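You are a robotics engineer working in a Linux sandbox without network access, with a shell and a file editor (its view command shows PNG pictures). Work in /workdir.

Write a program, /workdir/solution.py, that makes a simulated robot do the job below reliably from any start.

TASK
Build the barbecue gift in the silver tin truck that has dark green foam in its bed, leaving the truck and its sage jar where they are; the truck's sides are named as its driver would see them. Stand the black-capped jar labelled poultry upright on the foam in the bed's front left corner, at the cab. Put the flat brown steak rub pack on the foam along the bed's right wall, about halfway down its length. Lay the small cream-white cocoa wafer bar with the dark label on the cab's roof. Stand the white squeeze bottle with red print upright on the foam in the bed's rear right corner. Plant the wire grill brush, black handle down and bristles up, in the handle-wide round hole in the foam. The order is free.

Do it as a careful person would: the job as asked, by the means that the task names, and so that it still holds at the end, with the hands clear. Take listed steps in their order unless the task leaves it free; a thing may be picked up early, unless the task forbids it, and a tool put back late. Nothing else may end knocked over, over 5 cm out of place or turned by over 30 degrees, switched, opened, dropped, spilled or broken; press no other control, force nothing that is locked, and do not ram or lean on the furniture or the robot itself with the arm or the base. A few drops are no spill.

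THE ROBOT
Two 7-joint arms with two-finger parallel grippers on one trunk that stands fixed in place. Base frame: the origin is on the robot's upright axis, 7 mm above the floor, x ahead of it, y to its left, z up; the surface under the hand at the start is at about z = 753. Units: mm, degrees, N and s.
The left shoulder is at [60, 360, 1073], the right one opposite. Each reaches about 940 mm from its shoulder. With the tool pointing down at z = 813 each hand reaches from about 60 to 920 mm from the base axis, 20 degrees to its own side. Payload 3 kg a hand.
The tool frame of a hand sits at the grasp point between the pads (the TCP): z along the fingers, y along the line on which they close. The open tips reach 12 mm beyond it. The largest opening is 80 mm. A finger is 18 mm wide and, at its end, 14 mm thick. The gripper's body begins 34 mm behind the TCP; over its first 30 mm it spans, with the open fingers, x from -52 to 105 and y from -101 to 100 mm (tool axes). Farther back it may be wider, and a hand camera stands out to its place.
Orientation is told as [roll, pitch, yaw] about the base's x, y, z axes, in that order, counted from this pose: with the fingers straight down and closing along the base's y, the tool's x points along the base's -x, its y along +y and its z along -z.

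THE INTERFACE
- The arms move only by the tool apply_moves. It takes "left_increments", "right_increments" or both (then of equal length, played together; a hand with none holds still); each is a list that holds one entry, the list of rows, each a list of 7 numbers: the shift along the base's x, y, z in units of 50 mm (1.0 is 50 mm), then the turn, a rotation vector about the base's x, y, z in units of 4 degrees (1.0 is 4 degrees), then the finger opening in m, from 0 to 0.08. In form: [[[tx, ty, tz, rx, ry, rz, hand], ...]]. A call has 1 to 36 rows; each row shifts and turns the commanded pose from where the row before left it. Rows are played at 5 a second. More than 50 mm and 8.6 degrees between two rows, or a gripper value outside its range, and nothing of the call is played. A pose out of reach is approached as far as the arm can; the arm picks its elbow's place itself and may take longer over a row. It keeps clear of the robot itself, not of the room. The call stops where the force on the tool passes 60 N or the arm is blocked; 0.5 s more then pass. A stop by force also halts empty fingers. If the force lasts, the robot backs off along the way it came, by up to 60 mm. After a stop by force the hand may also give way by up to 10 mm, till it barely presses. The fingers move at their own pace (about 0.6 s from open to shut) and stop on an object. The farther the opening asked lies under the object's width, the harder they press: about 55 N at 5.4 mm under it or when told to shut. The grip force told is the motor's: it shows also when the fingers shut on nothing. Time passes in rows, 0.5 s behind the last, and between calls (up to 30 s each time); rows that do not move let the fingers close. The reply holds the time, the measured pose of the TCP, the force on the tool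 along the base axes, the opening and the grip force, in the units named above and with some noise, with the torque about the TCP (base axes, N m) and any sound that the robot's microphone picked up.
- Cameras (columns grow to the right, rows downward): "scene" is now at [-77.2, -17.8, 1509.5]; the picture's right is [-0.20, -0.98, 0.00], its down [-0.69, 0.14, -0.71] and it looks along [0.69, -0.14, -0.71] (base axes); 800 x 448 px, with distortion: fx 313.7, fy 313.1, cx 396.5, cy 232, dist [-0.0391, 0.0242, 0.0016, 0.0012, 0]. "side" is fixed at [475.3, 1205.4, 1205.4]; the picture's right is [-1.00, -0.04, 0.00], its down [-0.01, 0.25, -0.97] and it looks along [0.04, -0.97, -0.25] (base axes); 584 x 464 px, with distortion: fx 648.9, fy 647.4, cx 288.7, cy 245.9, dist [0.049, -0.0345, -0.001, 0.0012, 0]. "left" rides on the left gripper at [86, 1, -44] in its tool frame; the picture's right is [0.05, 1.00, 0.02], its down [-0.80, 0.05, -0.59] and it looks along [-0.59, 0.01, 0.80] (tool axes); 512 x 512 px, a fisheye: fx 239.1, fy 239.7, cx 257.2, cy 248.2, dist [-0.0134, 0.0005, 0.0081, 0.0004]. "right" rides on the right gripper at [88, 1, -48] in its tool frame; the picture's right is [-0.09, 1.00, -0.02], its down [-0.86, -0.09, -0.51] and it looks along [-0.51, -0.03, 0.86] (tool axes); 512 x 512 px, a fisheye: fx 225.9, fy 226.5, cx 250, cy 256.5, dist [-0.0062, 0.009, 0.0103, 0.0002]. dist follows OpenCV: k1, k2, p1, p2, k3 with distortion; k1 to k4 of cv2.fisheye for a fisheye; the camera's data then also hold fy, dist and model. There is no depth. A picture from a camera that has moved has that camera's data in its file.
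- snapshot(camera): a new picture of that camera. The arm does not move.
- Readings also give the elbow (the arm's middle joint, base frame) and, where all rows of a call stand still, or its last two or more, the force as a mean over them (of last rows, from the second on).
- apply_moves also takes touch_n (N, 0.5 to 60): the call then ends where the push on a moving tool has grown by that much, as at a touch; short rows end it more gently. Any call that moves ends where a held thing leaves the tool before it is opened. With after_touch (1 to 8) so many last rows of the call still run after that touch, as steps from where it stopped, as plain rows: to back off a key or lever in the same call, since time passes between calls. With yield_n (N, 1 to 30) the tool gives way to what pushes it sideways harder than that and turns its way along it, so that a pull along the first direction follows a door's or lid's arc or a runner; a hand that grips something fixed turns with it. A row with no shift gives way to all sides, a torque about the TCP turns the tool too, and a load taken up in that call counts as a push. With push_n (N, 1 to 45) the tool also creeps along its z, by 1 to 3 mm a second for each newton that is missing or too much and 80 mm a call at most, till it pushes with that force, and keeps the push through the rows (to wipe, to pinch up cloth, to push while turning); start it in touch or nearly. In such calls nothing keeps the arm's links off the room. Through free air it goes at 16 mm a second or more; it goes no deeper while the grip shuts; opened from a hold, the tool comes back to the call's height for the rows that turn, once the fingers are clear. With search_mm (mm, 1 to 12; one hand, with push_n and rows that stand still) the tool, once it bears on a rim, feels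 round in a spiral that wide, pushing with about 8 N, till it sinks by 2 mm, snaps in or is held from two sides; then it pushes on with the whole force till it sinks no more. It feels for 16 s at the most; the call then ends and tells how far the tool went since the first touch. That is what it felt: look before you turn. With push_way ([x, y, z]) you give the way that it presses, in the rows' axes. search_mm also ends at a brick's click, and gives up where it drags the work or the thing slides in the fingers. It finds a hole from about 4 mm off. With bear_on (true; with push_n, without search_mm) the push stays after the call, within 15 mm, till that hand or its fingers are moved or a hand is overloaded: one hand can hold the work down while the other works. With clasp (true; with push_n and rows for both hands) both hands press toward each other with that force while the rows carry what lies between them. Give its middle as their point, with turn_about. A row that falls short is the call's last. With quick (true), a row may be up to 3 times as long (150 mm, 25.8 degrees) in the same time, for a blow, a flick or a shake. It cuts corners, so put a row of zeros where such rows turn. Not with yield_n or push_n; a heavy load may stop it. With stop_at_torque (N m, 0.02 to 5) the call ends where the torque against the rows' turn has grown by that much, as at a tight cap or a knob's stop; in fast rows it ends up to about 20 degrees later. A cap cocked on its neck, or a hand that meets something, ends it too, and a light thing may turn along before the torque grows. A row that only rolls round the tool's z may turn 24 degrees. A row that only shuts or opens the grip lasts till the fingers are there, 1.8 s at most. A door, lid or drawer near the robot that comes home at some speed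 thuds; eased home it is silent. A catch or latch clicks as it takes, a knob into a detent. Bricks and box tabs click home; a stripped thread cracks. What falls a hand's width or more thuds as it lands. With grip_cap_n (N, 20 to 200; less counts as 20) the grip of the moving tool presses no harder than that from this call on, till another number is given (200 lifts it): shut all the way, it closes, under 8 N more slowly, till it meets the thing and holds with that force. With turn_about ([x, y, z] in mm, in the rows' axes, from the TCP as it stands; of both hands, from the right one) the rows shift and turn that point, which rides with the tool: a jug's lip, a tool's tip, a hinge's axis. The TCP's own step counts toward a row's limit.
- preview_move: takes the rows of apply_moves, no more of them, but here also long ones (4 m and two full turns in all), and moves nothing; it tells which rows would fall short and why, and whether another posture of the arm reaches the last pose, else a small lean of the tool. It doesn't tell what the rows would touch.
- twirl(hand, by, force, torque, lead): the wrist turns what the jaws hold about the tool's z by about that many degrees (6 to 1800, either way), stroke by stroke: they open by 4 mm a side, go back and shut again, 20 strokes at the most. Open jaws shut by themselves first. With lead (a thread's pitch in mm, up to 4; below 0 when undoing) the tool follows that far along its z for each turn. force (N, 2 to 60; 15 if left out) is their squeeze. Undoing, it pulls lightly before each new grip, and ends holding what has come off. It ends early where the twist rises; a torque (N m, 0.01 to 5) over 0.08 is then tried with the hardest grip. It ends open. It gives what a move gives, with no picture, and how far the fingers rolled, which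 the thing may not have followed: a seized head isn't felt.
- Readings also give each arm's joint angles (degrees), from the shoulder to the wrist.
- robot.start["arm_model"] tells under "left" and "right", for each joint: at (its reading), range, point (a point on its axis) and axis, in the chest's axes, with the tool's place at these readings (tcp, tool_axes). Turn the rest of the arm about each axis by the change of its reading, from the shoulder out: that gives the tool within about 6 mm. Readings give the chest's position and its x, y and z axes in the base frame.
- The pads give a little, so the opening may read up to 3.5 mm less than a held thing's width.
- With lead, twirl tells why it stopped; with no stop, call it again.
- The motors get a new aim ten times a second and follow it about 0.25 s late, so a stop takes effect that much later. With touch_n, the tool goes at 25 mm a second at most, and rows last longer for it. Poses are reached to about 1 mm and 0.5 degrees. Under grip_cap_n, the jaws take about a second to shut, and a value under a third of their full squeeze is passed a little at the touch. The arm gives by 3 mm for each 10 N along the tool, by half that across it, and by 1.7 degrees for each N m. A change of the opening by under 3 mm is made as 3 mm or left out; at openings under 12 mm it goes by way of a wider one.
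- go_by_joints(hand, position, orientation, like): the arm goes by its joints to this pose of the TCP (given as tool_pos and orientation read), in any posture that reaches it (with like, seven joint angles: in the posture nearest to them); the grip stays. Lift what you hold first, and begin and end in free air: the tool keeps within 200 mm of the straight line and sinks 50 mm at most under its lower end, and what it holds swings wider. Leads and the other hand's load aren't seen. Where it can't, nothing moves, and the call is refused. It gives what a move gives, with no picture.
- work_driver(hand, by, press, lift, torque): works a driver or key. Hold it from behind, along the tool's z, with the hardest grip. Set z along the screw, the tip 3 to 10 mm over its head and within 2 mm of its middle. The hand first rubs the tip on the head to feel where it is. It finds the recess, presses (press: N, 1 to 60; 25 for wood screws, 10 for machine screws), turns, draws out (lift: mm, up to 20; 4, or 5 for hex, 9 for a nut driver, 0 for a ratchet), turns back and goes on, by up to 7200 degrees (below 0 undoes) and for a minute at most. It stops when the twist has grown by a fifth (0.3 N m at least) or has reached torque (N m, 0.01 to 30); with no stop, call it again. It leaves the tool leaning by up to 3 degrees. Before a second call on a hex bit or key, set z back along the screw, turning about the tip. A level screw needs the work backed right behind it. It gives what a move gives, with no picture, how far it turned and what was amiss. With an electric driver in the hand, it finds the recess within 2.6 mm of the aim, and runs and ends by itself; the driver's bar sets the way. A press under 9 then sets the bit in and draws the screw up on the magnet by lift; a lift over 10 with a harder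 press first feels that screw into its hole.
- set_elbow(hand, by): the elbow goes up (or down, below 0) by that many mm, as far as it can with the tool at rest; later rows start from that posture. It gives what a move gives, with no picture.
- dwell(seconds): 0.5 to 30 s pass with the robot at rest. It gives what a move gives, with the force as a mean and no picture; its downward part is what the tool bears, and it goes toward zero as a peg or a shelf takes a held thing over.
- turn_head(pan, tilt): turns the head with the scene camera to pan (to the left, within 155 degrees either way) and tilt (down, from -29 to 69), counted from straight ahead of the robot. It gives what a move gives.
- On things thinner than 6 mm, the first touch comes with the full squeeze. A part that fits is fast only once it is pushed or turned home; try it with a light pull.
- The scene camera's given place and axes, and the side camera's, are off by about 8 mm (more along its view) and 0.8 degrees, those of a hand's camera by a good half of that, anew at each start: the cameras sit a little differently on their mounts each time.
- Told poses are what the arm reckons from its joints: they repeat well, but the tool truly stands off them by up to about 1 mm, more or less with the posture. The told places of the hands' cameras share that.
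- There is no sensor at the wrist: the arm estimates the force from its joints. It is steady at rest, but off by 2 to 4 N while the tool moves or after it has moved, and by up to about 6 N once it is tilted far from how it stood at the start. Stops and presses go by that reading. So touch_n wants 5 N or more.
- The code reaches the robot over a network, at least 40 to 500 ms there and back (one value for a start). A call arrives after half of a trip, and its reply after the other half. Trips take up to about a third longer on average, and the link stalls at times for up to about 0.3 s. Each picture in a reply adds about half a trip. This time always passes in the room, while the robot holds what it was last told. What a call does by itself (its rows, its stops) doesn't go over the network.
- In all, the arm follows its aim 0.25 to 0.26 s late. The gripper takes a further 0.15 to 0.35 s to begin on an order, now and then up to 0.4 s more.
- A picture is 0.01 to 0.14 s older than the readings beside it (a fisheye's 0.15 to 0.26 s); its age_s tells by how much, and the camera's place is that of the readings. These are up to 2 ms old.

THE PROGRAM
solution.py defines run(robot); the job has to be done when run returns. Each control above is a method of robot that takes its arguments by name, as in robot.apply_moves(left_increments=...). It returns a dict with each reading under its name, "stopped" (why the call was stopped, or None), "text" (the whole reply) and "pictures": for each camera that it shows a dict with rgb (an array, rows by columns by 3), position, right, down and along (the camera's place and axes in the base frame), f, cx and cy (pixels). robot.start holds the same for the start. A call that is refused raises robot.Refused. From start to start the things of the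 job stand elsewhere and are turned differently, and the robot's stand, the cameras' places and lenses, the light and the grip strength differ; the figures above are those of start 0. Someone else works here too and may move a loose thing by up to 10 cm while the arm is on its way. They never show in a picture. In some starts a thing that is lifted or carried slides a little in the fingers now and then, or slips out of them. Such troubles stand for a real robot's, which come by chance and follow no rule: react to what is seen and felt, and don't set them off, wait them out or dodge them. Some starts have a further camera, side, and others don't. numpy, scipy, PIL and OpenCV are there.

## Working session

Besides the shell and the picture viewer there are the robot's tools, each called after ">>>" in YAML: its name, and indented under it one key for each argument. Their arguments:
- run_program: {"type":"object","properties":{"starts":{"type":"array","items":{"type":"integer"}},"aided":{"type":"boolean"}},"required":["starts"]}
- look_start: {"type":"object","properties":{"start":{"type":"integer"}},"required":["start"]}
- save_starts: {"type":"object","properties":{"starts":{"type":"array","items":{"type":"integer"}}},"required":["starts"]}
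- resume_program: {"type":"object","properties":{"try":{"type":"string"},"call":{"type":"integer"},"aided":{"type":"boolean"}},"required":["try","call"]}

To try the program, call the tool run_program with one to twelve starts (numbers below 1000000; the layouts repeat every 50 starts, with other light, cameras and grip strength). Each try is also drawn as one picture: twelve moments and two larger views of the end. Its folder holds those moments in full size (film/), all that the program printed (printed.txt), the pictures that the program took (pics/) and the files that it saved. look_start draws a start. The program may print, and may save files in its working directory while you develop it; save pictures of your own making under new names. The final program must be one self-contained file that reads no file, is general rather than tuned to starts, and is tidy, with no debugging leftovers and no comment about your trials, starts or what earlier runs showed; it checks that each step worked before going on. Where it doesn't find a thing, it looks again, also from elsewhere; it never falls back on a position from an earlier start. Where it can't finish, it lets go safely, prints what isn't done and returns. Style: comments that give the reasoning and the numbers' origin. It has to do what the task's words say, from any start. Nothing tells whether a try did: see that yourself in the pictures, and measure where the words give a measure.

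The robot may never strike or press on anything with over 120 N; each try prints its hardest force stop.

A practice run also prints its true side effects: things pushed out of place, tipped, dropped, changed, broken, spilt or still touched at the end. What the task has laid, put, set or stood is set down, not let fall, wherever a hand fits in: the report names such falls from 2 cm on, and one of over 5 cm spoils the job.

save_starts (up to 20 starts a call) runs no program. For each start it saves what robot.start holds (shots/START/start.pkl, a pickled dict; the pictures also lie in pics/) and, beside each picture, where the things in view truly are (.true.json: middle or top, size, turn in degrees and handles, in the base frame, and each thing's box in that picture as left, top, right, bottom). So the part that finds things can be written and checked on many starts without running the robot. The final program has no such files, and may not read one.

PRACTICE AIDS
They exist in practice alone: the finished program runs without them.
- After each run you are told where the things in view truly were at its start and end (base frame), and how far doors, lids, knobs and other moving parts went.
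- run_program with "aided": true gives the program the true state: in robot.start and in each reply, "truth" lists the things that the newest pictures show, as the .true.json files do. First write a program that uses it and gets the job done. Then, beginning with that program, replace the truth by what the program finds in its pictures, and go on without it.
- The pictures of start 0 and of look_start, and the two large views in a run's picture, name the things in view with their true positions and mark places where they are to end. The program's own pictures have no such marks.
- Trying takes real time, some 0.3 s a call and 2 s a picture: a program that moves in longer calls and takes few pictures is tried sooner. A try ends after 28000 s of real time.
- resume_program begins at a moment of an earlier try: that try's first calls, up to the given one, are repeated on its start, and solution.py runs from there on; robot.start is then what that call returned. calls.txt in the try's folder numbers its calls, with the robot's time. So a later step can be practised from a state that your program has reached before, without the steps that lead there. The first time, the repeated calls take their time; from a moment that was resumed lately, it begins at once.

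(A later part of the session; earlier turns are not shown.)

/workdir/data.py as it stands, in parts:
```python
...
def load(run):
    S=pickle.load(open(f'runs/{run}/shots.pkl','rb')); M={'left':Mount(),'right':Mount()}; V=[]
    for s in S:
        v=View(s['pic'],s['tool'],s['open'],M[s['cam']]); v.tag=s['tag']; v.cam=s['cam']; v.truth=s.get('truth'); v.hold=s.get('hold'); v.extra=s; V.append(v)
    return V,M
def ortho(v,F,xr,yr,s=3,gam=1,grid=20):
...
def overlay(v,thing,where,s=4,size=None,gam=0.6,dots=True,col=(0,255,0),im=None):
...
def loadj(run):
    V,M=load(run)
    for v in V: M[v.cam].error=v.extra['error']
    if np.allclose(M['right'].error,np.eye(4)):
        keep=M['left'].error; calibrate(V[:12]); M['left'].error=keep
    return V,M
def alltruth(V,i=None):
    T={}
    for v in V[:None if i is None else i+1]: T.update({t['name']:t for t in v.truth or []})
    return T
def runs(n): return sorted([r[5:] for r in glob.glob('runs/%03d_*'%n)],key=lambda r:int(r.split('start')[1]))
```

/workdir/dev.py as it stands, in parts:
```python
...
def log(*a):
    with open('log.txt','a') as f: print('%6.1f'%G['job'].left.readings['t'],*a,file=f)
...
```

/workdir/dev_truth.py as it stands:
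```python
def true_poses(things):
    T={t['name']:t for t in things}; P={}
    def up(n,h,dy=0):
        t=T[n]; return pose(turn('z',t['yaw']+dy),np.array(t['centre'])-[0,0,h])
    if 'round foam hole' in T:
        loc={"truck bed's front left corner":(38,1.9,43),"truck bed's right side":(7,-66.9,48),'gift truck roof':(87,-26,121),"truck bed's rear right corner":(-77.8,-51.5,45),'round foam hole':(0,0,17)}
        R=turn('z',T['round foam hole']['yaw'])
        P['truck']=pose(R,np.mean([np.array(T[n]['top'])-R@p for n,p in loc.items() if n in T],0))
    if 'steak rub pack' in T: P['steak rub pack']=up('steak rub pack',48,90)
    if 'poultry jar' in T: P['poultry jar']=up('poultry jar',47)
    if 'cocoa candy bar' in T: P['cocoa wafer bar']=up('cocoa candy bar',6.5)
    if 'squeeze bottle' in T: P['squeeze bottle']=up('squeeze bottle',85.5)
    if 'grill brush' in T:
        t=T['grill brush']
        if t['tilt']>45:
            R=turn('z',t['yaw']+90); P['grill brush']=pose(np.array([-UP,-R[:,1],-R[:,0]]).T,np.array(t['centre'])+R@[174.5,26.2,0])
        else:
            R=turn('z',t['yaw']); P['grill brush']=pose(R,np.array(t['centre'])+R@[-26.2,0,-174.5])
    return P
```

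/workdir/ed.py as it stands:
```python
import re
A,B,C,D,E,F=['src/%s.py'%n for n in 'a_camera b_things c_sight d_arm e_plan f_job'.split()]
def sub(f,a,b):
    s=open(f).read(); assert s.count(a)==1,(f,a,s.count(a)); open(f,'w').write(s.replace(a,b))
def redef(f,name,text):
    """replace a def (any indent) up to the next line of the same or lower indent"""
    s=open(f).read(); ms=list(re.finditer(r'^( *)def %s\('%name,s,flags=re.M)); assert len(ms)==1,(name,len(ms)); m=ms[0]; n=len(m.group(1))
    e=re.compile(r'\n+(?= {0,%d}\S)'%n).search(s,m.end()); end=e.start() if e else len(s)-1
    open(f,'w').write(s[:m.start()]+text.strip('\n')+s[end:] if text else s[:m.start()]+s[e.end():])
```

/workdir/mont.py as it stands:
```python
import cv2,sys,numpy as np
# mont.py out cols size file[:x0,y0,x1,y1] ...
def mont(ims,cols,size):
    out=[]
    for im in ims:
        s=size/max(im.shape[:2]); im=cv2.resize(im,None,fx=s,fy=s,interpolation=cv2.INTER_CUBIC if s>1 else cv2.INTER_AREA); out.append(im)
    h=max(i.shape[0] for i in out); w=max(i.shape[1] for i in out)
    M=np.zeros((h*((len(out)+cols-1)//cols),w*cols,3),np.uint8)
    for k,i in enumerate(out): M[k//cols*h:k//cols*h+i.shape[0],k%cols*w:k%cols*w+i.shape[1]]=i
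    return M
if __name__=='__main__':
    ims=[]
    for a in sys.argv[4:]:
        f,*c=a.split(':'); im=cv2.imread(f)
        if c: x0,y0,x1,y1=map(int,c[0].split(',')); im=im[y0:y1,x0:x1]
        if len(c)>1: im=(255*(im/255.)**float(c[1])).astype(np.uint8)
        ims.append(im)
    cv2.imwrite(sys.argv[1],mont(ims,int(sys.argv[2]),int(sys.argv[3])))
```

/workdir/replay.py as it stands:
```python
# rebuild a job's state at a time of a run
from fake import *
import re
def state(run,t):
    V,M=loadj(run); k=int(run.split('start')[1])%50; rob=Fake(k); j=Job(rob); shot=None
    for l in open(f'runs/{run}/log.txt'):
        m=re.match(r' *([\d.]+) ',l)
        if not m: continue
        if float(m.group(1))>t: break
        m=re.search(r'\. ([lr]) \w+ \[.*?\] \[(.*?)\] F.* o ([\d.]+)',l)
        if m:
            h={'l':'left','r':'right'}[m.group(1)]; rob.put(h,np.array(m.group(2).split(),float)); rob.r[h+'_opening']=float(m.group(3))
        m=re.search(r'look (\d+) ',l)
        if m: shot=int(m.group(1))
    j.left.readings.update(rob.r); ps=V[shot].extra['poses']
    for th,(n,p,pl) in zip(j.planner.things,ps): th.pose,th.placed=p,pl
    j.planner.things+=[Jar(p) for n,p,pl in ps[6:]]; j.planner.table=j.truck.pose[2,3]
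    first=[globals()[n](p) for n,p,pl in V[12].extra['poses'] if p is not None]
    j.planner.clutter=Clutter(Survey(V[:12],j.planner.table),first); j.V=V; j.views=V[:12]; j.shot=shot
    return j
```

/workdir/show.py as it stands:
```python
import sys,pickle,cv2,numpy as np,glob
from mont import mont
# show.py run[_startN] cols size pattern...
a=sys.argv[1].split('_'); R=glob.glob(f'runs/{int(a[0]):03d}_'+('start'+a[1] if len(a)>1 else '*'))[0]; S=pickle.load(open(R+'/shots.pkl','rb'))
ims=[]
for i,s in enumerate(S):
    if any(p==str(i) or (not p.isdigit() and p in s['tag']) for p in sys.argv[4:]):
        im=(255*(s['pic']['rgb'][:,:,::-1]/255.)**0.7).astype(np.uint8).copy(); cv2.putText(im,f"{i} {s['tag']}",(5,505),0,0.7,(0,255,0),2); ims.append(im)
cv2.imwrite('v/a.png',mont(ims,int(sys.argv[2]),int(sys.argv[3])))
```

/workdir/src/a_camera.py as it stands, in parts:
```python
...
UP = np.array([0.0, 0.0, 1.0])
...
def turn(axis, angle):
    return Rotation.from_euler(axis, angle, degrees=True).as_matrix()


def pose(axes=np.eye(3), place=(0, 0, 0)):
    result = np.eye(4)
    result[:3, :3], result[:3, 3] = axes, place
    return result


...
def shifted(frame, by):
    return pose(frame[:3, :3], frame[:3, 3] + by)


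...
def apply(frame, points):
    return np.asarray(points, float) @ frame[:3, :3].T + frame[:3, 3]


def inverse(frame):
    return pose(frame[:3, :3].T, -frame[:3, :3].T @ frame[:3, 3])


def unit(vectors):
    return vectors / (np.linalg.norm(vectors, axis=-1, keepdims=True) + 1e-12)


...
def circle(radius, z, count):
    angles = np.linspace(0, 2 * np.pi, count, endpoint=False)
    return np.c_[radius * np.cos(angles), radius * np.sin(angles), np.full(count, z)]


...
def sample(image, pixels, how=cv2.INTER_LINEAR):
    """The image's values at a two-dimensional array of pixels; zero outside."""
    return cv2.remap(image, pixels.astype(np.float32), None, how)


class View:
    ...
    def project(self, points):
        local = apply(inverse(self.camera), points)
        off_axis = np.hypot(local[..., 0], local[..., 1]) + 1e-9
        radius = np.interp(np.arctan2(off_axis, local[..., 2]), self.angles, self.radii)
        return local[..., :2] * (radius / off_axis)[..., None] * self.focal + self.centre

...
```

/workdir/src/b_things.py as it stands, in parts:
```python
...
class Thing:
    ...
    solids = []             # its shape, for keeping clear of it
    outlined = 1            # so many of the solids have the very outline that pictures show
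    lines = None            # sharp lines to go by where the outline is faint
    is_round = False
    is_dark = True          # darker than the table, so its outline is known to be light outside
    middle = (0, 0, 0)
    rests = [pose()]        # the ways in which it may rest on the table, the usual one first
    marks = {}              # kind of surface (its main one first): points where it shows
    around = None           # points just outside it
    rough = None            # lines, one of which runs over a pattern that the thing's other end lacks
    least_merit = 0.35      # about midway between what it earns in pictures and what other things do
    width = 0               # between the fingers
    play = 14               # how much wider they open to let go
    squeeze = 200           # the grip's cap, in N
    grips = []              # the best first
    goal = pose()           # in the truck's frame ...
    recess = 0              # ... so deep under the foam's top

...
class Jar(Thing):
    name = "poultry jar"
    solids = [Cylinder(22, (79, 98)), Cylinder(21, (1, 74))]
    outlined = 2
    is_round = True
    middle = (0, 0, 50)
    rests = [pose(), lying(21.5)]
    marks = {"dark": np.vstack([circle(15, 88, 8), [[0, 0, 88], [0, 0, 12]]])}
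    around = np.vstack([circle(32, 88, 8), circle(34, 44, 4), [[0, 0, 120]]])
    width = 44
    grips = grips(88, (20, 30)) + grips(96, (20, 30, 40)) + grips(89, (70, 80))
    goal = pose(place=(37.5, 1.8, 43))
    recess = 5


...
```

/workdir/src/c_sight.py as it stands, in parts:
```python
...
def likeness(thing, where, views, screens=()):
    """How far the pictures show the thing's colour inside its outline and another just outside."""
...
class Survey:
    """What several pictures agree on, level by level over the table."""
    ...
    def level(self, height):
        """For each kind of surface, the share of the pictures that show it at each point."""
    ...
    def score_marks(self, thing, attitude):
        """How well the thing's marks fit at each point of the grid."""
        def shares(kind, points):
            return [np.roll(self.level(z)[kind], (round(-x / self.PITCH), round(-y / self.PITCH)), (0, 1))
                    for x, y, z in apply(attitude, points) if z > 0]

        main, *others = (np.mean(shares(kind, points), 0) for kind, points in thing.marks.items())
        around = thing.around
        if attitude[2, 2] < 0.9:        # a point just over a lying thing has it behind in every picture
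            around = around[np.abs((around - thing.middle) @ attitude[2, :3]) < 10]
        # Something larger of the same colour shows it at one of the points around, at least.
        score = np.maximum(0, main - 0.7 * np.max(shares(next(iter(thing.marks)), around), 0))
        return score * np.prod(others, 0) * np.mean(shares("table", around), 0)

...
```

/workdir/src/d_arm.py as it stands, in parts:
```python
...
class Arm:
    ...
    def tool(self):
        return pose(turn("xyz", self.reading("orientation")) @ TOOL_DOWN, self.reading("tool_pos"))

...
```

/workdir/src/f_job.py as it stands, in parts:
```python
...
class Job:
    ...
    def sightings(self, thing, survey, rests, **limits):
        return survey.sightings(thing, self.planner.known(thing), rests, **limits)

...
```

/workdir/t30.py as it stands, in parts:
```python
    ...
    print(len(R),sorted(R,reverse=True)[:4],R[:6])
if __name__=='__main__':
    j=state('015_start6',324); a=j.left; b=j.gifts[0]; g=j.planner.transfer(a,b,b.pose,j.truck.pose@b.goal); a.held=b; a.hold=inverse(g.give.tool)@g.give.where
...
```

```bash
cd /workdir && cat > t31.py <<'E'
from replay import *
V,M=loadj('015_start9'); last=None
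for i,v in enumerate(V):
    g=[t for t in v.truth or [] if 'stick' in t['name'] or 'glass' in t['name']]
    if g and str(g[0])!=last: last=str(g[0]); print(i,v.tag,g[0])
T=alltruth(V,12)
print([(t['name'],[int(x) for x in t['centre'][:2]],int(t['foot_top_z'][1]-768)) for t in T.values() if 'foot_top_z' in t and t['foot_top_z'][1]-768>25])
j=state('015_start9',1054); c=j.planner.clutter
S=Survey(V[:12],j.planner.table); top=(c.gaps==0).sum(2)*8
acc=0;n=0
for v in V[:12]:
    px=v.project(S.grid); w=sample(v.open_sight,px)[...,None]/np.linalg.norm(S.grid-v.eye,axis=-1,keepdims=True)**4; acc=acc+sample(v.rgb,px)*w; n=n+w
im=(acc/(n+1e-30)).astype(np.uint8)[:,:,::-1]; up=lambda a:cv2.resize(a,im.shape[1::-1],interpolation=0)
m=np.dstack([up((c.elbow_room>0).astype(np.uint8)*200),up(top.astype(np.uint8)*2),up((top>0).astype(np.uint8)*255)])
cv2.imwrite('v/a.png',cv2.resize(np.hstack([im[::-1,::-1],m[::-1,::-1]]),None,fx=2,fy=2))
E
python3 t31.py
```

```text
2 look_round cocoa wafer bar {'name': 'stick-on gift bow', 'centre': [542.0, 484.0, 778.0], 'size': [70.0, 70.0, 21.0], 'yaw': -128.0, 'tilt': 0, 'foot_top_z': [768.0, 789.0]}
4 look_round cocoa wafer bar {'name': 'hot glue stick', 'centre': [648.0, -504.0, 825.0], 'size': [7.0, 7.0, 100.0], 'yaw': 142.0, 'tilt': 14, 'foot_top_z': [776.0, 875.0]}
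5 look_round cocoa wafer bar {'name': 'hot glue stick', 'centre': [635.0, -692.0, 855.0], 'size': [7.0, 7.0, 100.0], 'yaw': 50.0, 'tilt': 62, 'foot_top_z': [827.0, 882.0]}
14 pick_up cocoa wafer bar {'name': 'stick-on gift bow', 'centre': [542.0, 484.0, 778.0], 'size': [70.0, 70.0, 21.0], 'yaw': -128.0, 'tilt': 0, 'foot_top_z': [768.0, 789.0]}
18 pick_up steak rub pack {'name': 'hot glue stick', 'centre': [635.0, -692.0, 855.0], 'size': [7.0, 7.0, 100.0], 'yaw': 50.0, 'tilt': 62, 'foot_top_z': [827.0, 882.0]}
28 pick_up steak rub pack {'name': 'stick-on gift bow', 'centre': [542.0, 484.0, 778.0], 'size': [70.0, 70.0, 21.0], 'yaw': -128.0, 'tilt': 0, 'foot_top_z': [768.0, 789.0]}
30 search_near steak rub pack {'name': 'hot glue stick', 'centre': [635.0, -692.0, 855.0], 'size': [7.0, 7.0, 100.0], 'yaw': 50.0, 'tilt': 62, 'foot_top_z': [827.0, 882.0]}
45 look_round poultry jar {'name': 'stick-on gift bow', 'centre': [542.0, 484.0, 778.0], 'size': [70.0, 70.0, 21.0], 'yaw': -128.0, 'tilt': 0, 'foot_top_z': [768.0, 789.0]}
47 look_round poultry jar {'name': 'hot glue stick', 'centre': [648.0, -504.0, 825.0], 'size': [7.0, 7.0, 100.0], 'yaw': 142.0, 'tilt': 14, 'foot_top_z': [776.0, 875.0]}
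48 look_round poultry jar {'name': 'hot glue stick', 'centre': [635.0, -692.0, 855.0], 'size': [7.0, 7.0, 100.0], 'yaw': 50.0, 'tilt': 62, 'foot_top_z': [827.0, 882.0]}
54 look_round poultry jar {'name': 'stick-on gift bow', 'centre': [542.0, 484.0, 778.0], 'size': [70.0, 70.0, 21.0], 'yaw': -128.0, 'tilt': 0, 'foot_top_z': [768.0, 789.0]}
57 look_round poultry jar {'name': 'hot glue stick', 'centre': [635.0, -692.0, 855.0], 'size': [7.0, 7.0, 100.0], 'yaw': 50.0, 'tilt': 62, 'foot_top_z': [827.0, 882.0]}
63 look_round poultry jar {'name': 'stick-on gift bow', 'centre': [542.0, 484.0, 778.0], 'size': [70.0, 70.0, 21.0], 'yaw': -128.0, 'tilt': 0, 'foot_top_z': [768.0, 789.0]}
66 look_round poultry jar {'name': 'hot glue stick', 'centre': [635.0, -692.0, 855.0], 'size': [7.0, 7.0, 100.0], 'yaw': 50.0, 'tilt': 62, 'foot_top_z': [827.0, 882.0]}
72 look_round poultry jar {'name': 'stick-on gift bow', 'centre': [542.0, 484.0, 778.0], 'size': [70.0, 70.0, 21.0], 'yaw': -128.0, 'tilt': 0, 'foot_top_z': [768.0, 789.0]}
75 look_round poultry jar {'name': 'hot glue stick', 'centre': [635.0, -692.0, 855.0], 'size': [7.0, 7.0, 100.0], 'yaw': 50.0, 'tilt': 62, 'foot_top_z': [827.0, 882.0]}
81 look_round poultry jar {'name': 'stick-on gift bow', 'centre': [542.0, 484.0, 778.0], 'size': [70.0, 70.0, 21.0], 'yaw': -128.0, 'tilt': 0, 'foot_top_z': [768.0, 789.0]}
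84 look_round poultry jar {'name': 'hot glue stick', 'centre': [635.0, -692.0, 855.0], 'size': [7.0, 7.0, 100.0], 'yaw': 50.0, 'tilt': 62, 'foot_top_z': [827.0, 882.0]}
90 look_round poultry jar {'name': 'stick-on gift bow', 'centre': [542.0, 484.0, 778.0], 'size': [70.0, 70.0, 21.0], 'yaw': -128.0, 'tilt': 0, 'foot_top_z': [768.0, 789.0]}
93 look_round poultry jar {'name': 'hot glue stick', 'centre': [635.0, -692.0, 855.0], 'size': [7.0, 7.0, 100.0], 'yaw': 50.0, 'tilt': 62, 'foot_top_z': [827.0, 882.0]}
[('poultry jar', [562, 200], 94), ('steak rub pack', [466, -282], 96), ('squeeze bottle', [592, -219], 171), ('grill brush', [376, -22], 29), ('nozzle tip cap', [592, -219], 216), ('nozzle cap', [592, -219], 212), ('jar cap', [562, 200], 99), ('box lid', [667, 597], 117), ('garlic jar', [645, -357], 94), ('hot glue stick', [635, -692], 114), ('hot glue gun', [611, -702], 104), ('sage jar', [733, -33], 142), ('tin gift truck', [810, 58], 121)]
```

View /workdir/v/a.png

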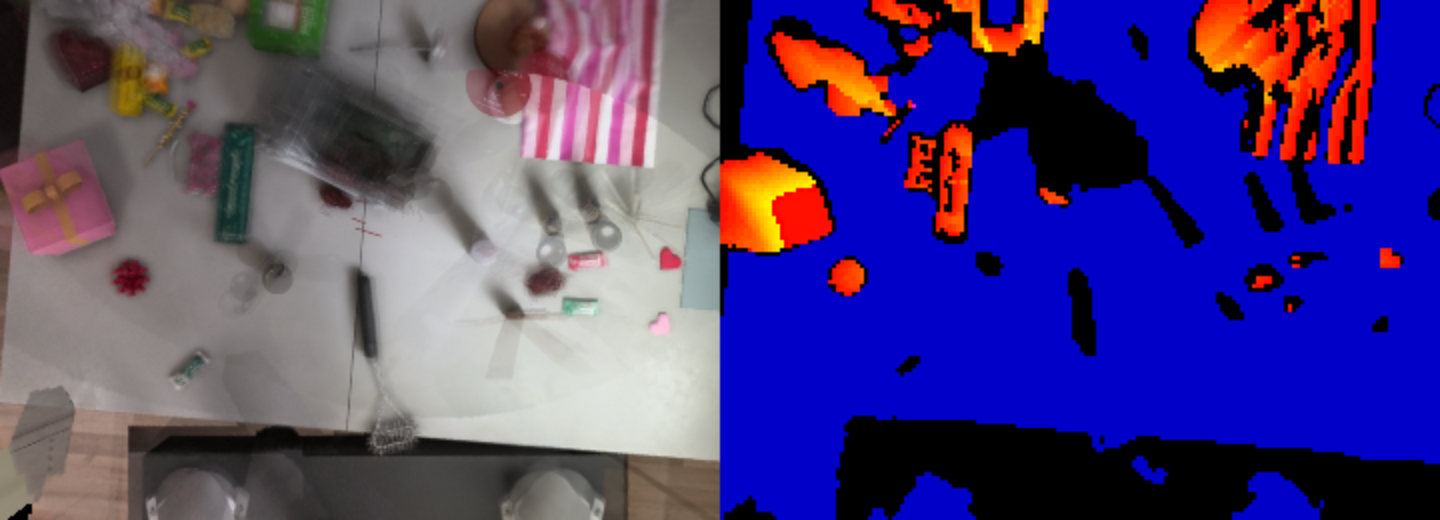

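```bash
cd /workdir && cat > t32.py <<'E'
from fake import *
R=collections.defaultdict(list)
for k in range(20):
    seen=set()
    for f in glob.glob(f'shots/{k}/**/*.true.json',recursive=True):
        j=json.load(open(f))
        for t in (j if isinstance(j,list) else j['things']):
            if 'foot_top_z' in t and str(t['centre']) not in seen:
                seen.add(str(t['centre'])); R[t['name']+('*' if t['name']=='hot glue stick' and t['tilt']>40 else '')].append(t['centre'][:2]+[t['foot_top_z'][1]-760]+t['size'][:2])
for n,a in R.items():
    a=np.array(a)
    if a[:,2].mean()>22 or a[:,0].min()<700: print('%-24s'%n[:24],len(a),'x %d..%d y %d..%d h %d  %dx%d'%(a[:,0].min(),a[:,0].max(),a[:,1].min(),a[:,1].max(),a[:,2].mean(),*a[0,3:]))
E
python3 t32.py
```

```text
poultry jar              20 x 485..681 y 85..488 h 93  42x42
steak rub pack           20 x 315..632 y -406..-96 h 95  40x13
cocoa candy bar          20 x 301..600 y 11..453 h 12  85x28
squeeze bottle           20 x 514..735 y -293..83 h 170  53x53
grill brush              20 x 338..454 y -117..102 h 28  108x28
nozzle tip cap           20 x 514..735 y -293..83 h 216  9x10
nozzle cap               20 x 514..735 y -293..83 h 212  38x38
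jar cap                  41 x 485..789 y -443..488 h 107  44x44
garlic jar               2 x 644..686 y -443..-349 h 89  42x42
nougat multipack         4 x 667..716 y 223..372 h 16  235x63
stick-on gift bow        2 x 448..454 y 416..582 h 21  70x70
foil heart bag           2 x 683..734 y 360..436 h 23  142x63
sage jar                 2 x 719..738 y 17..76 h 136  42x42
```

```bash
cd /workdir && cat > t32.py <<'E'
from fake import *
R=collections.defaultdict(list); done=set()
for run in runs(15)+runs(14)+runs(13)+runs(10)+runs(6):
    k=int(run.split('start')[1])%50
    if k in done: continue
    done.add(k); seen=set()
    for s in pickle.load(open(f'runs/{run}/shots.pkl','rb'))[:12]:
        for t in s.get('truth') or []:
            if 'foot_top_z' in t and str(t['centre']) not in seen:
                seen.add(str(t['centre'])); R[t['name']+('*' if t['name']=='hot glue stick' and t['tilt']>40 else '')].append(t['centre'][:2]+[t['foot_top_z'][1]-760]+t['size'][:2])
print(done)
for n,a in R.items():
    a=np.array(a)
    if a[:,2].mean()>22 or a[:,0].min()<700: print('%-22s'%n[:22],len(a),'x %d..%d y %d..%d h %d  %dx%d'%(a[:,0].min(),a[:,0].max(),a[:,1].min(),a[:,1].max(),a[:,2].mean(),*a[0,3:]))
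E
python3 t32.py; grep -E "read_label|NOWAY" runs/015_start9/log.txt | head -8; python3 show.py 15_9 2 512 4 54 55 56
```

```text
{0, 1, 2, 3, 4, 5, 6, 7, 9, 18}
poultry jar            10 x 485..681 y 85..308 h 93  42x42
steak rub pack         10 x 315..622 y -406..-102 h 95  40x13
cocoa candy bar        10 x 332..573 y 11..453 h 12  85x28
squeeze bottle         10 x 515..691 y -230..-7 h 170  53x53
grill brush            10 x 338..441 y -97..19 h 27  108x28
nozzle tip cap         10 x 515..691 y -230..-7 h 215  9x10
nozzle cap             10 x 515..691 y -230..-7 h 211  38x38
jar cap                40 x 485..790 y -524..308 h 109  44x44
stick-on gift bow      8 x 454..666 y 416..542 h 20  70x70
box lid                10 x 537..686 y 514..679 h 115  137x137
paprika jar            4 x 638..742 y -524..-361 h 92  42x42
garlic jar             9 x 619..724 y -443..-282 h 92  42x42
wooden heart           7 x 452..616 y -566..-458 h 2  53x45
hot glue stick*        10 x 626..762 y -772..-617 h 113  7x7
sage jar               10 x 695..790 y -112..46 h 141  42x42
tin gift truck         10 x 766..870 y -20..142 h 120  286x166
hot glue gun           10 x 602..740 y -782..-628 h 103  155x54
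cherry candy bar       1 x 635..635 y -371..-371 h 10  76x31
mint candy bar         6 x 470..568 y -474..-380 h 10  76x31
hot glue stick         9 x 618..710 y -683..-501 h 106  7x7
nougat multipack       5 x 667..716 y 195..283 h 16  235x63
foil heart bag         1 x 683..683 y 360..360 h 22  142x63
gift box               6 x 537..610 y 514..616 h 91  121x121
floral foam block      2 x 796..808 y 31..39 h 46  168x110
glue gun board         3 x 573..606 y -778..-699 h 5  200x200
 124.8   look 12 read_label cocoa wafer bar
 238.2   NOWAY left [ 363. -324. 1033.] 0 [185.]
 311.6   NOWAY left [ 347. -325. 1033.] 0 [207.]
 666.5   look 52 read_label poultry jar
 675.2   look 53 read_label poultry jar
 737.9   look 61 read_label poultry jar
 747.3   look 62 read_label poultry jar
 809.7   look 70 read_label poultry jar
```

View /workdir/v/a.png

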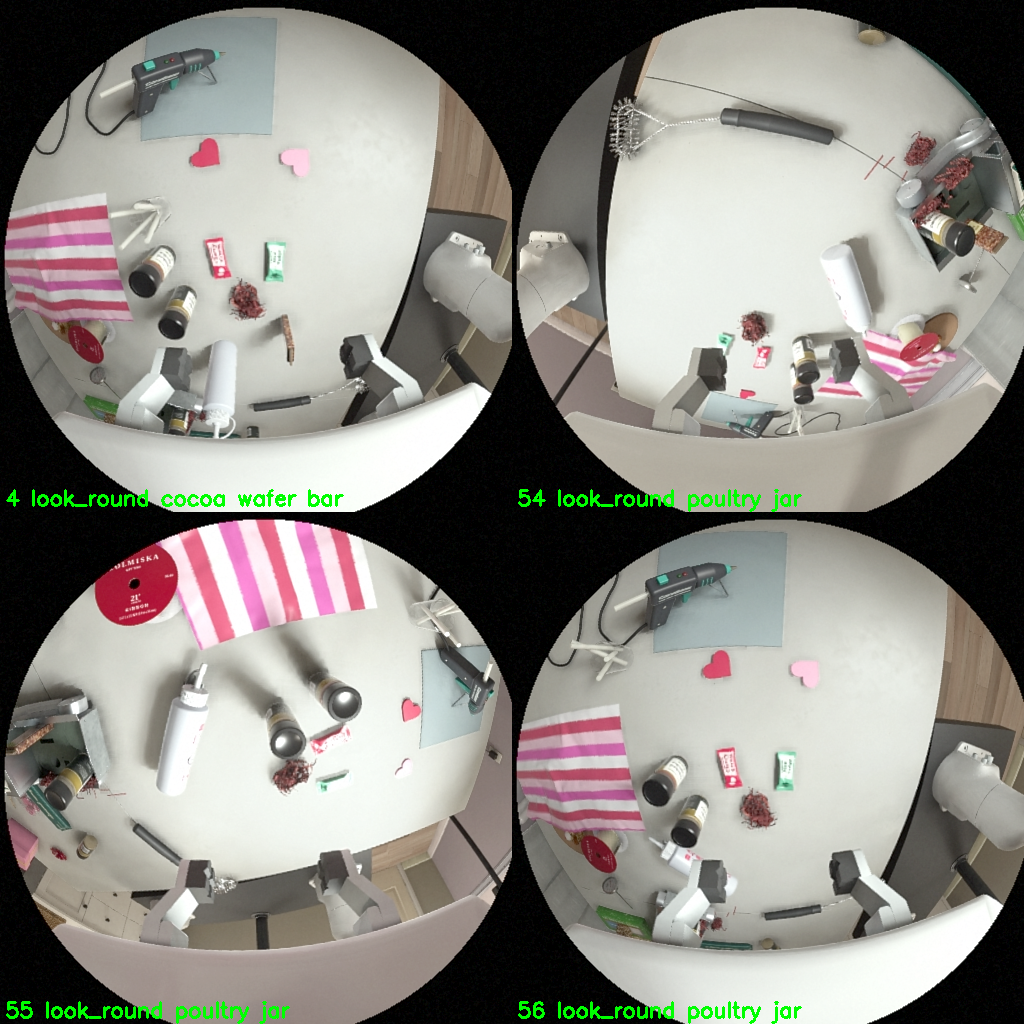

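```bash
cd /workdir && cat > t33.py <<'E'
from data import *
def groups(rs,names):
    for run in rs:
        V,M=loadj(run); i=0; seen=set()
        while i<len(V):
            k=i
            while k<len(V) and V[k].tag==V[i].tag and k<i+3 and V[k].cam==V[i].cam: k+=1
            if V[i].tag.startswith('search_near'):
                T=alltruth(V,k-1); place=np.mean([v.tool[:3,3]+110*unit(v.tool[:3,2]*[1,1,0]) for v in V[i:k]],0)
                for idx,cls in((1,Bar),(2,Pack),(3,Jar),(4,Bottle),(5,Brush)):
                    t=T.get(cls.name.replace('wafer','candy')); 
                    if cls.__name__ in names and t and np.linalg.norm(place[:2]-t['centre'][:2])<200 and t['foot_top_z'][0]<V[i].extra['poses'][0][1][2,3]+20:
                        key=(cls,str(t['centre']),str((place/20).round()))
                        if key in seen: continue
                        seen.add(key); ps=V[i].extra['poses']; scr=[]
                        for n,(c,p,pl) in enumerate(ps):
                            if n!=idx and p is not None: scr.append(globals()[c](p)); scr[-1].placed=pl
                        yield run,i,V[i:k],cls(),t,place,scr,ps[0][1][2,3]
            i=k
if __name__=='__main__':
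  ims=[]
  for run,i,vs,th,t,place,scr,tb in groups(sum([runs(int(r)) for r in sys.argv[1].split(',')],[]),sys.argv[2:]):
    keep=th.least_merit; th.least_merit=0.15; S=Survey(vs,tb,place,(520,520)); f=S.sightings(th,scr,th.rests,reach=260)
    d=[np.linalg.norm(apply(w,th.middle)-t['centre']) for m,w in f]
    print(run[1:3],run[9:],i,th.name[-6:],t['centre'],t['tilt'],len(vs),' '.join('%s%.2f/%.2f(%d)'%('*'*bool(e<20),m,likeness(th,w,vs,scr),e) for (m,w),e in zip(f[:3],d)))
    if f and (d[0]>20 or f[0][0]<keep+.1): ims+=[overlay(v,th,f[int(np.argmin(d))][1] if min(d)<60 else pose(place=t['centre'])@pose(place=-np.array(th.middle)),s=260,size=60) for v in vs]
  if ims: cv2.imwrite('v/a.png',mont(ims[:24],6,260))
E
python3 t33.py 15 Jar
```

```text
15 3 59 ry jar [585.0, 271.0, 780.0] 90 3 *0.51/0.70(7) 0.24/0.48(330) 0.18/0.27(179)
15 3 69 ry jar [585.0, 271.0, 780.0] 90 3 *0.44/0.67(2) 0.30/0.49(249) 0.29/0.50(75)
15 3 101 ry jar [585.0, 271.0, 780.0] 90 3 *0.43/0.68(3) 0.27/0.50(248) 0.26/0.46(49)
15 3 111 ry jar [585.0, 271.0, 780.0] 90 3 *0.43/0.68(3) 0.28/0.52(77) 0.27/0.51(248)
15 6 16 ry jar [594.0, 186.0, 804.0] 0 3 *0.66/0.93(3) 0.26/0.75(182) 0.18/0.29(188)
15 6 21 ry jar [594.0, 186.0, 804.0] 0 3 *0.68/0.92(3) 0.45/0.49(194) 0.18/0.29(192)
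15 6 28 ry jar [594.0, 186.0, 804.0] 0 3 *0.69/0.83(3) 0.16/0.21(306) 0.16/0.37(73)
15 6 58 ry jar [594.0, 258.0, 779.0] 90 3 *0.33/0.39(17) 0.32/0.46(255) 0.24/0.35(39)
15 6 86 ry jar [594.0, 258.0, 779.0] 90 3 *0.32/0.45(9) 0.25/0.46(42) 0.25/0.45(56)
15 6 116 ry jar [594.0, 258.0, 779.0] 90 3 0.49/0.64(254) 0.46/0.55(252) *0.32/0.44(8)
15 7 46 ry jar [503.0, 319.0, 780.0] 90 3 *0.54/0.73(7) 0.40/0.77(78) 0.16/0.24(45)
15 9 42 ry jar [541.0, 255.0, 789.0] 90 3 0.28/0.50(22) 0.26/0.36(22) 0.19/0.22(47)
```

View /workdir/v/a.png

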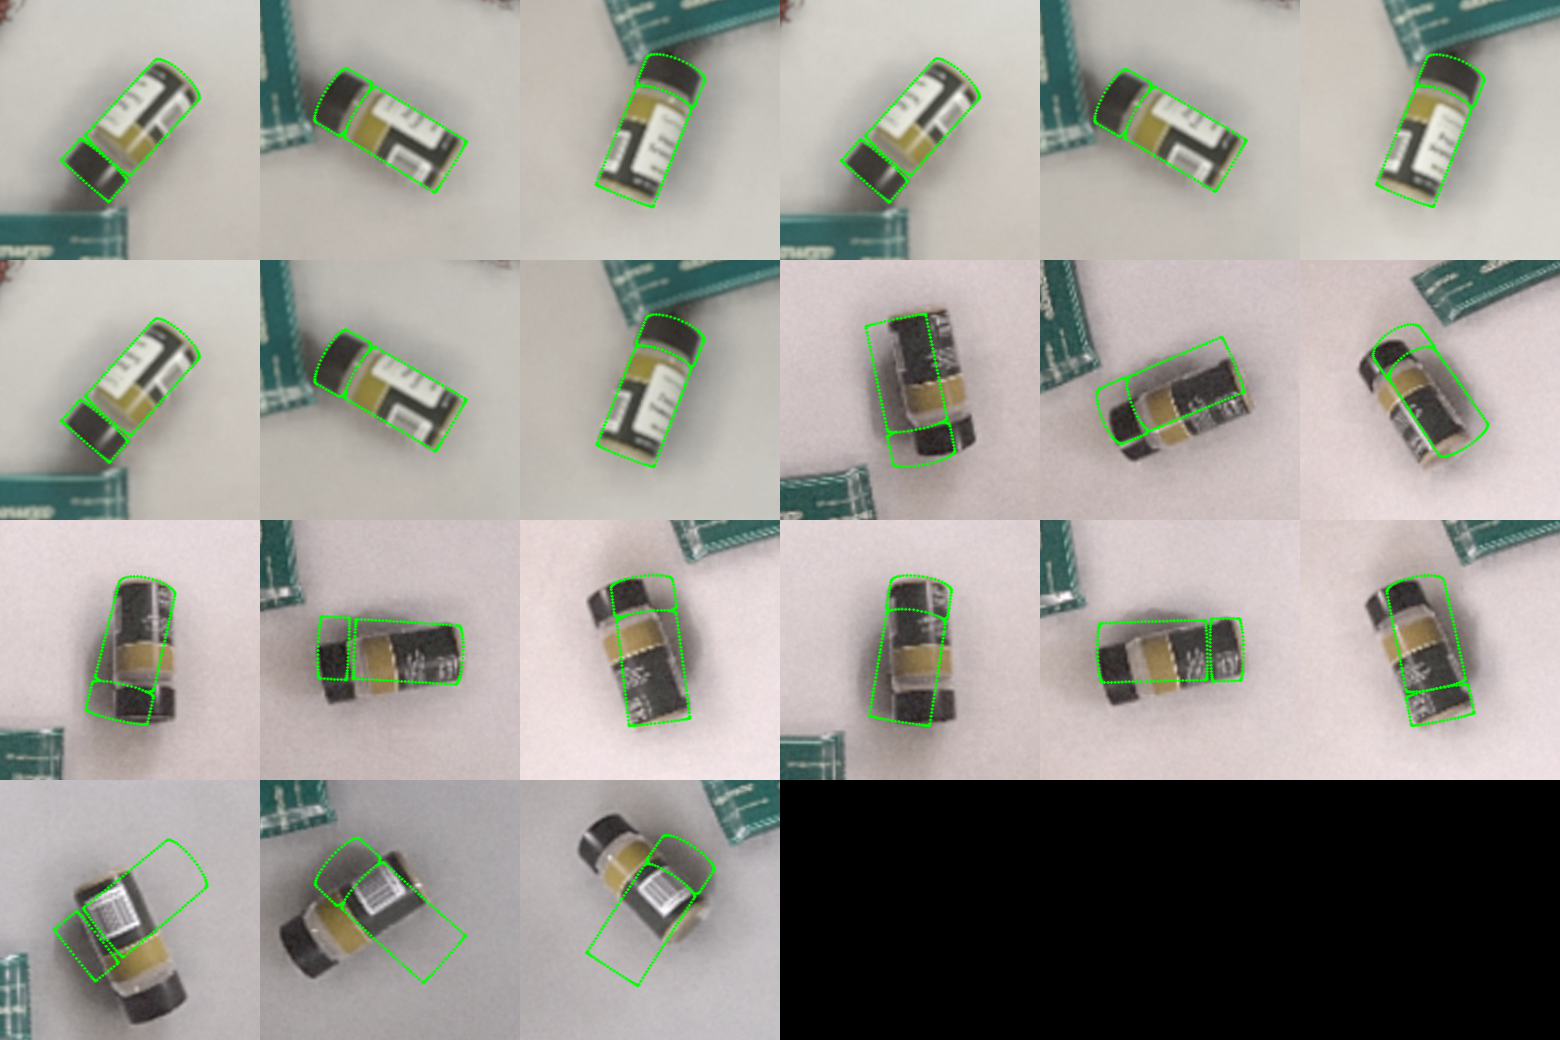

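```bash
cd /workdir && cat t26.py; cat > t34.py <<'E'
from data import *
# colour along the jar's axis
def prof(v,P):
    c=cv2.GaussianBlur(v.rgb/v.white,(0,0),1.0); out=[]
    for z in range(50,80,4):
        e=apply(inverse(P),v.eye); n=unit(e*[1,1,0]); pts=np.array([turn('z',a)@n*21+[0,0,z] for a in(-50,-25,0,25,50)])
        l=np.log(sample(c,v.project(apply(P,pts))[None])[0]+.05); k=(l[:,1]-l[:,2]).argmax(); out.append('%.2f/%.2f'%(l[k,0]-l[k,1],l[k,1]-l[k,2]))
    return ' '.join(out)
for run in ['015_start3','015_start6','015_start9','014_start1']:
    V,M=loadj(run); T=alltruth(V,12)
    for n,i in(('poultry jar',12),('poultry jar',7),('garlic jar',3),('paprika jar',3)):
        if n in T: print(run[9:],n[:3],i,prof(V[i],pose(place=np.array(T[n]['centre'])-[0,0,47])))
E
python3 t34.py
```

```text
from data import *
for r in sys.argv[1:]:
    V,M=loadj(r); V=V[:12]; P=true_poses(list(alltruth(V).values())); S=Survey(V,P['truck'][2,3]); sc=[Truck(P['truck'])]; s=r
    for t in (Brush(),Bottle(),Pack(),Bar()):
        t.least_merit*=0.6; f=S.sightings(t,sc,t.rests[:1],count=7); d=[np.linalg.norm(apply(w-P[t.name],t.middle)) for m,w in f]
        s+=' | %s %.2f/%.2f'%(t.name[-4:],max([m for (m,w),e in zip(f,d) if e<10]+[0]),max([m for (m,w),e in zip(f,d) if e>10]+[0])); t.pose=P[t.name]; sc.append(t)
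    print(s,flush=True)
3 pou 12 0.00/0.03 0.01/0.05 -0.04/0.08 0.01/0.07 0.08/0.51 0.04/0.16 0.04/0.08 0.06/0.10
3 pou 7 0.03/0.19 0.04/0.22 0.05/0.22 0.05/0.21 0.03/0.20 0.03/0.18 0.03/0.14 0.02/0.10
3 gar 3 0.04/0.27 0.04/0.28 0.06/0.29 0.07/0.29 0.07/0.26 0.05/0.22 0.01/0.17 -0.02/0.11
3 pap 3 0.07/0.22 0.08/0.23 0.08/0.23 0.09/0.22 0.10/0.20 0.09/0.16 0.07/0.13 0.05/0.10
6 pou 12 0.04/0.02 0.02/0.06 -0.00/0.08 0.03/0.09 0.15/0.32 0.12/0.15 0.07/0.06 0.07/0.07
6 pou 7 0.09/0.25 0.10/0.32 0.12/0.36 0.12/0.31 0.10/0.21 0.07/0.13 0.06/0.08 0.05/0.06
6 gar 3 0.05/0.10 0.05/0.10 0.05/0.09 0.04/0.08 0.04/0.07 0.03/0.06 0.03/0.05 0.02/0.04
6 pap 3 0.11/0.03 0.11/0.03 0.11/0.03 0.11/0.03 0.11/0.02 0.11/0.02 0.11/0.02 0.11/0.02
9 pou 12 0.05/0.08 0.12/0.20 0.11/0.20 0.11/0.20 0.18/0.46 0.10/0.14 0.10/0.09 0.08/0.06
9 pou 7 0.12/0.36 0.14/0.43 0.15/0.45 0.13/0.36 0.10/0.23 0.08/0.15 0.06/0.09 0.05/0.05
9 gar 3 0.09/0.20 0.10/0.23 0.12/0.25 0.12/0.24 0.12/0.20 0.11/0.15 0.08/0.11 0.04/0.06
1 pou 12 0.03/0.08 0.02/0.09 0.02/0.08 0.05/0.11 0.11/0.37 0.16/0.17 0.06/0.13 0.03/0.10
1 pou 7 0.06/0.36 0.08/0.48 0.09/0.56 0.09/0.50 0.07/0.35 0.05/0.21 0.04/0.12 0.02/0.08
1 gar 3 0.08/0.36 0.08/0.42 0.07/0.39 0.08/0.29 0.08/0.21 0.06/0.16 0.03/0.09 -0.04/0.05
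```

```bash
cd /workdir && cp -r src v/src_015 && python3 - <<'E'
from ed import *
sub(A,'''            "wiry":''','''            "ochre": np.clip((yellow - np.abs(warm) - 0.06) / 0.12, 0, 1),
            "wiry":''')
sub(B,'''    around = None           # points just outside it
''','''    side_marks = {}         # more of them that show when it has fallen over
    around = None           # points just outside it
''')
sub(B,'''    around = np.vstack([circle(32, 88, 8)''','''    side_marks = {"ochre": [(-21, 0, 65), (-17, -12, 64), (-17, 12, 64), (-21, 0, 58)]}      # a band under the neck
    around = np.vstack([circle(32, 88, 8)''')
sub(C,'''        main, *others = (np.mean(shares(kind, points), 0) for kind, points in thing.marks.items())
        around = thing.around
        if attitude[2, 2] < 0.9:        # a point just over a lying thing has it behind in every picture
            around = around[np.abs((around - thing.middle) @ attitude[2, :3]) < 10]
''','''        marks, around = thing.marks, thing.around
        if attitude[2, 2] < 0.9:        # a point just over a lying thing has it behind in every picture
            around = around[np.abs((around - thing.middle) @ attitude[2, :3]) < 10]
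            marks = {**marks, **thing.side_marks}
        main, *others = (np.mean(shares(kind, points), 0) for kind, points in marks.items())
''')
E
python3 t33.py 15 Jar
```

```text
15 3 59 ry jar [585.0, 271.0, 780.0] 90 3 *0.51/0.70(7) 0.18/0.27(179) 0.17/0.33(62)
15 3 69 ry jar [585.0, 271.0, 780.0] 90 3 *0.41/0.67(7) 0.25/0.46(50)
15 3 101 ry jar [585.0, 271.0, 780.0] 90 3 *0.43/0.66(7) 0.26/0.46(49)
15 3 111 ry jar [585.0, 271.0, 780.0] 90 3 *0.42/0.66(7) 0.25/0.43(48)
15 6 16 ry jar [594.0, 186.0, 804.0] 0 3 *0.66/0.93(3) 0.18/0.29(188) 0.18/0.26(353)
15 6 21 ry jar [594.0, 186.0, 804.0] 0 3 *0.68/0.92(3) 0.22/0.23(363) 0.22/0.28(349)
15 6 28 ry jar [594.0, 186.0, 804.0] 0 3 *0.69/0.83(3) 0.18/0.33(390) 0.16/0.21(306)
15 6 58 ry jar [594.0, 258.0, 779.0] 90 3 *0.25/0.40(18) 0.25/0.42(37) 0.22/0.39(56)
15 6 86 ry jar [594.0, 258.0, 779.0] 90 3 *0.33/0.39(10) 0.21/0.40(57) 0.18/0.45(36)
15 6 116 ry jar [594.0, 258.0, 779.0] 90 3 *0.32/0.37(10) 0.21/0.41(50) 0.17/0.33(45)
15 7 46 ry jar [503.0, 319.0, 780.0] 90 3 *0.55/0.73(7) 0.16/0.24(45)
15 9 42 ry jar [541.0, 255.0, 789.0] 90 3 *0.25/0.49(18) 0.25/0.49(23) 0.19/0.22(47)
```

View /workdir/v/a.png

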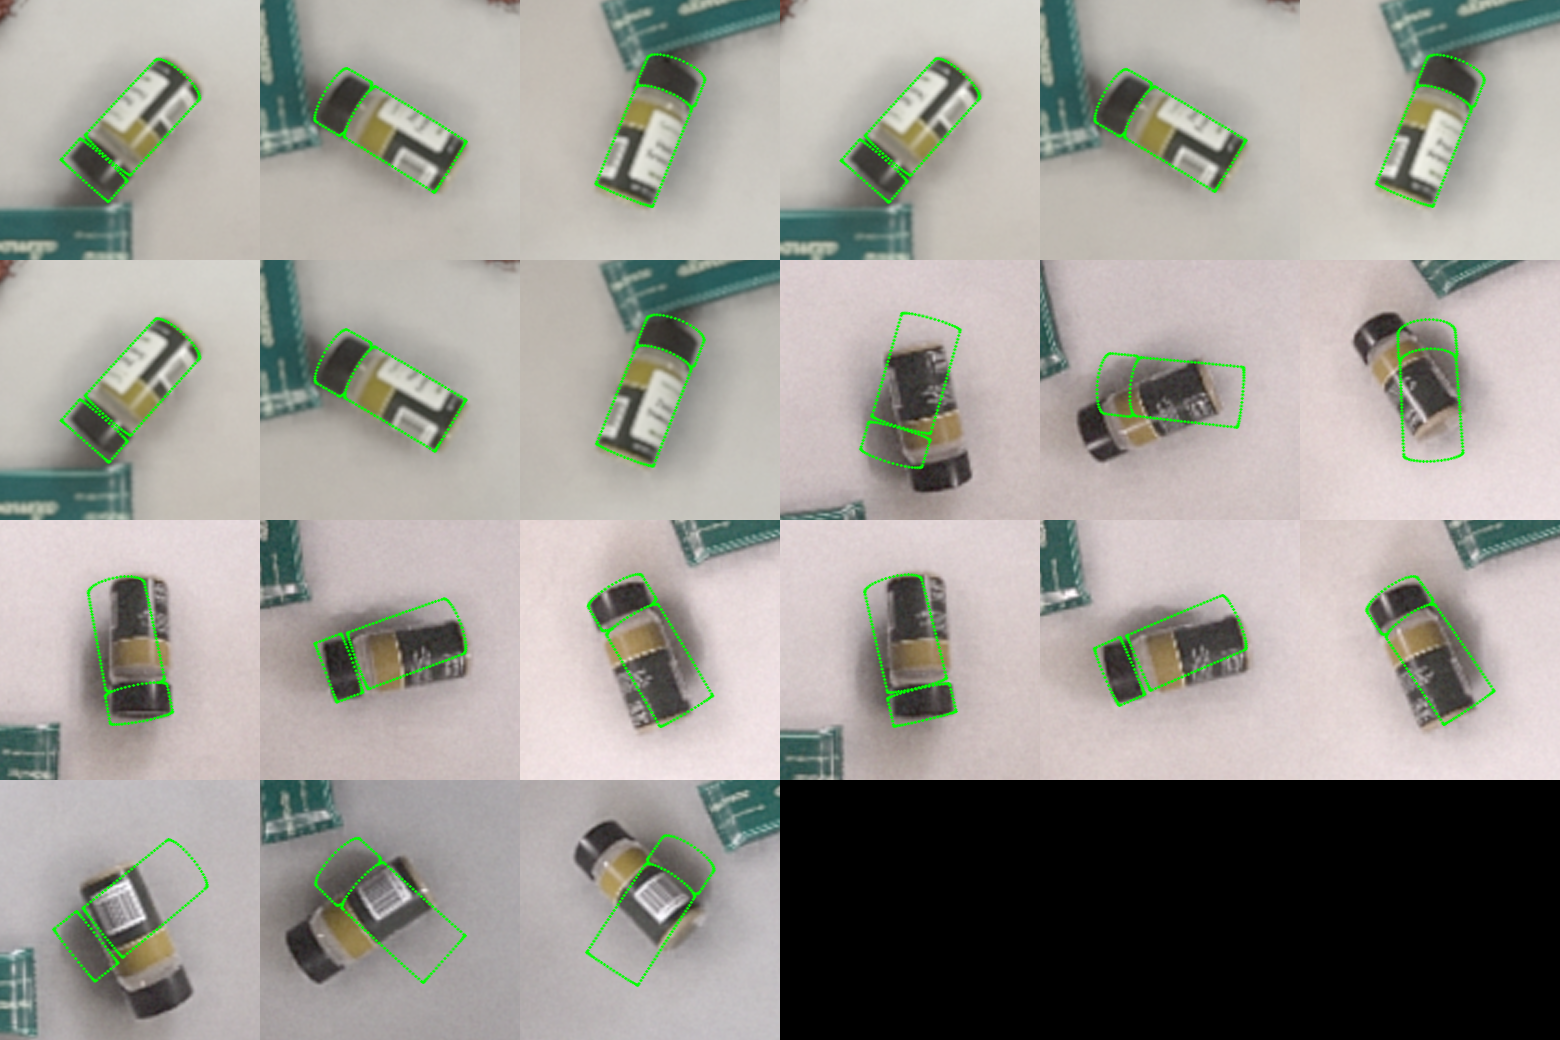

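```bash
cd /workdir && cat > t35.py <<'E'
from t33 import *
ims=[]
for run,i,vs,th,t,place,scr,tb in groups(runs(15),['Jar']):
    if (run[-1],i) not in(('6',58),('6',86),('9',42),('3',59)): continue
    S=Survey(vs,tb,t['centre'][:2],(100,100)); row=[ortho(vs[0],pose(place=t['centre']),(-100,100),(-100,100),1.3,grid=0)]
    g=np.mean([sample(v.rgb/v.white,v.project(S.grid+20*UP)).mean(2) for v in vs],0)
    rest=shifted(th.rests[1],apply(th.rests[1],th.middle)*[-1,-1,0]); sc=np.max([S.score_marks(th,pose(turn('z',y))@rest) for y in range(0,360,10)],0); print(sc.max())
    for m in(g,S.level(20)['dark'],S.level(20)['table'],S.level(40)['ochre'],sc*4): row.append(cv2.resize(np.dstack([(np.clip(m.T[::-1],0,1)*255).astype(np.uint8)]*3),(260,260),interpolation=0))
    ims+=row
cv2.imwrite('v/a.png',mont(ims,6,220))
E
python3 t35.py
```

```text
0.42912894
0.37663496
0.35168403
0.35549912
```

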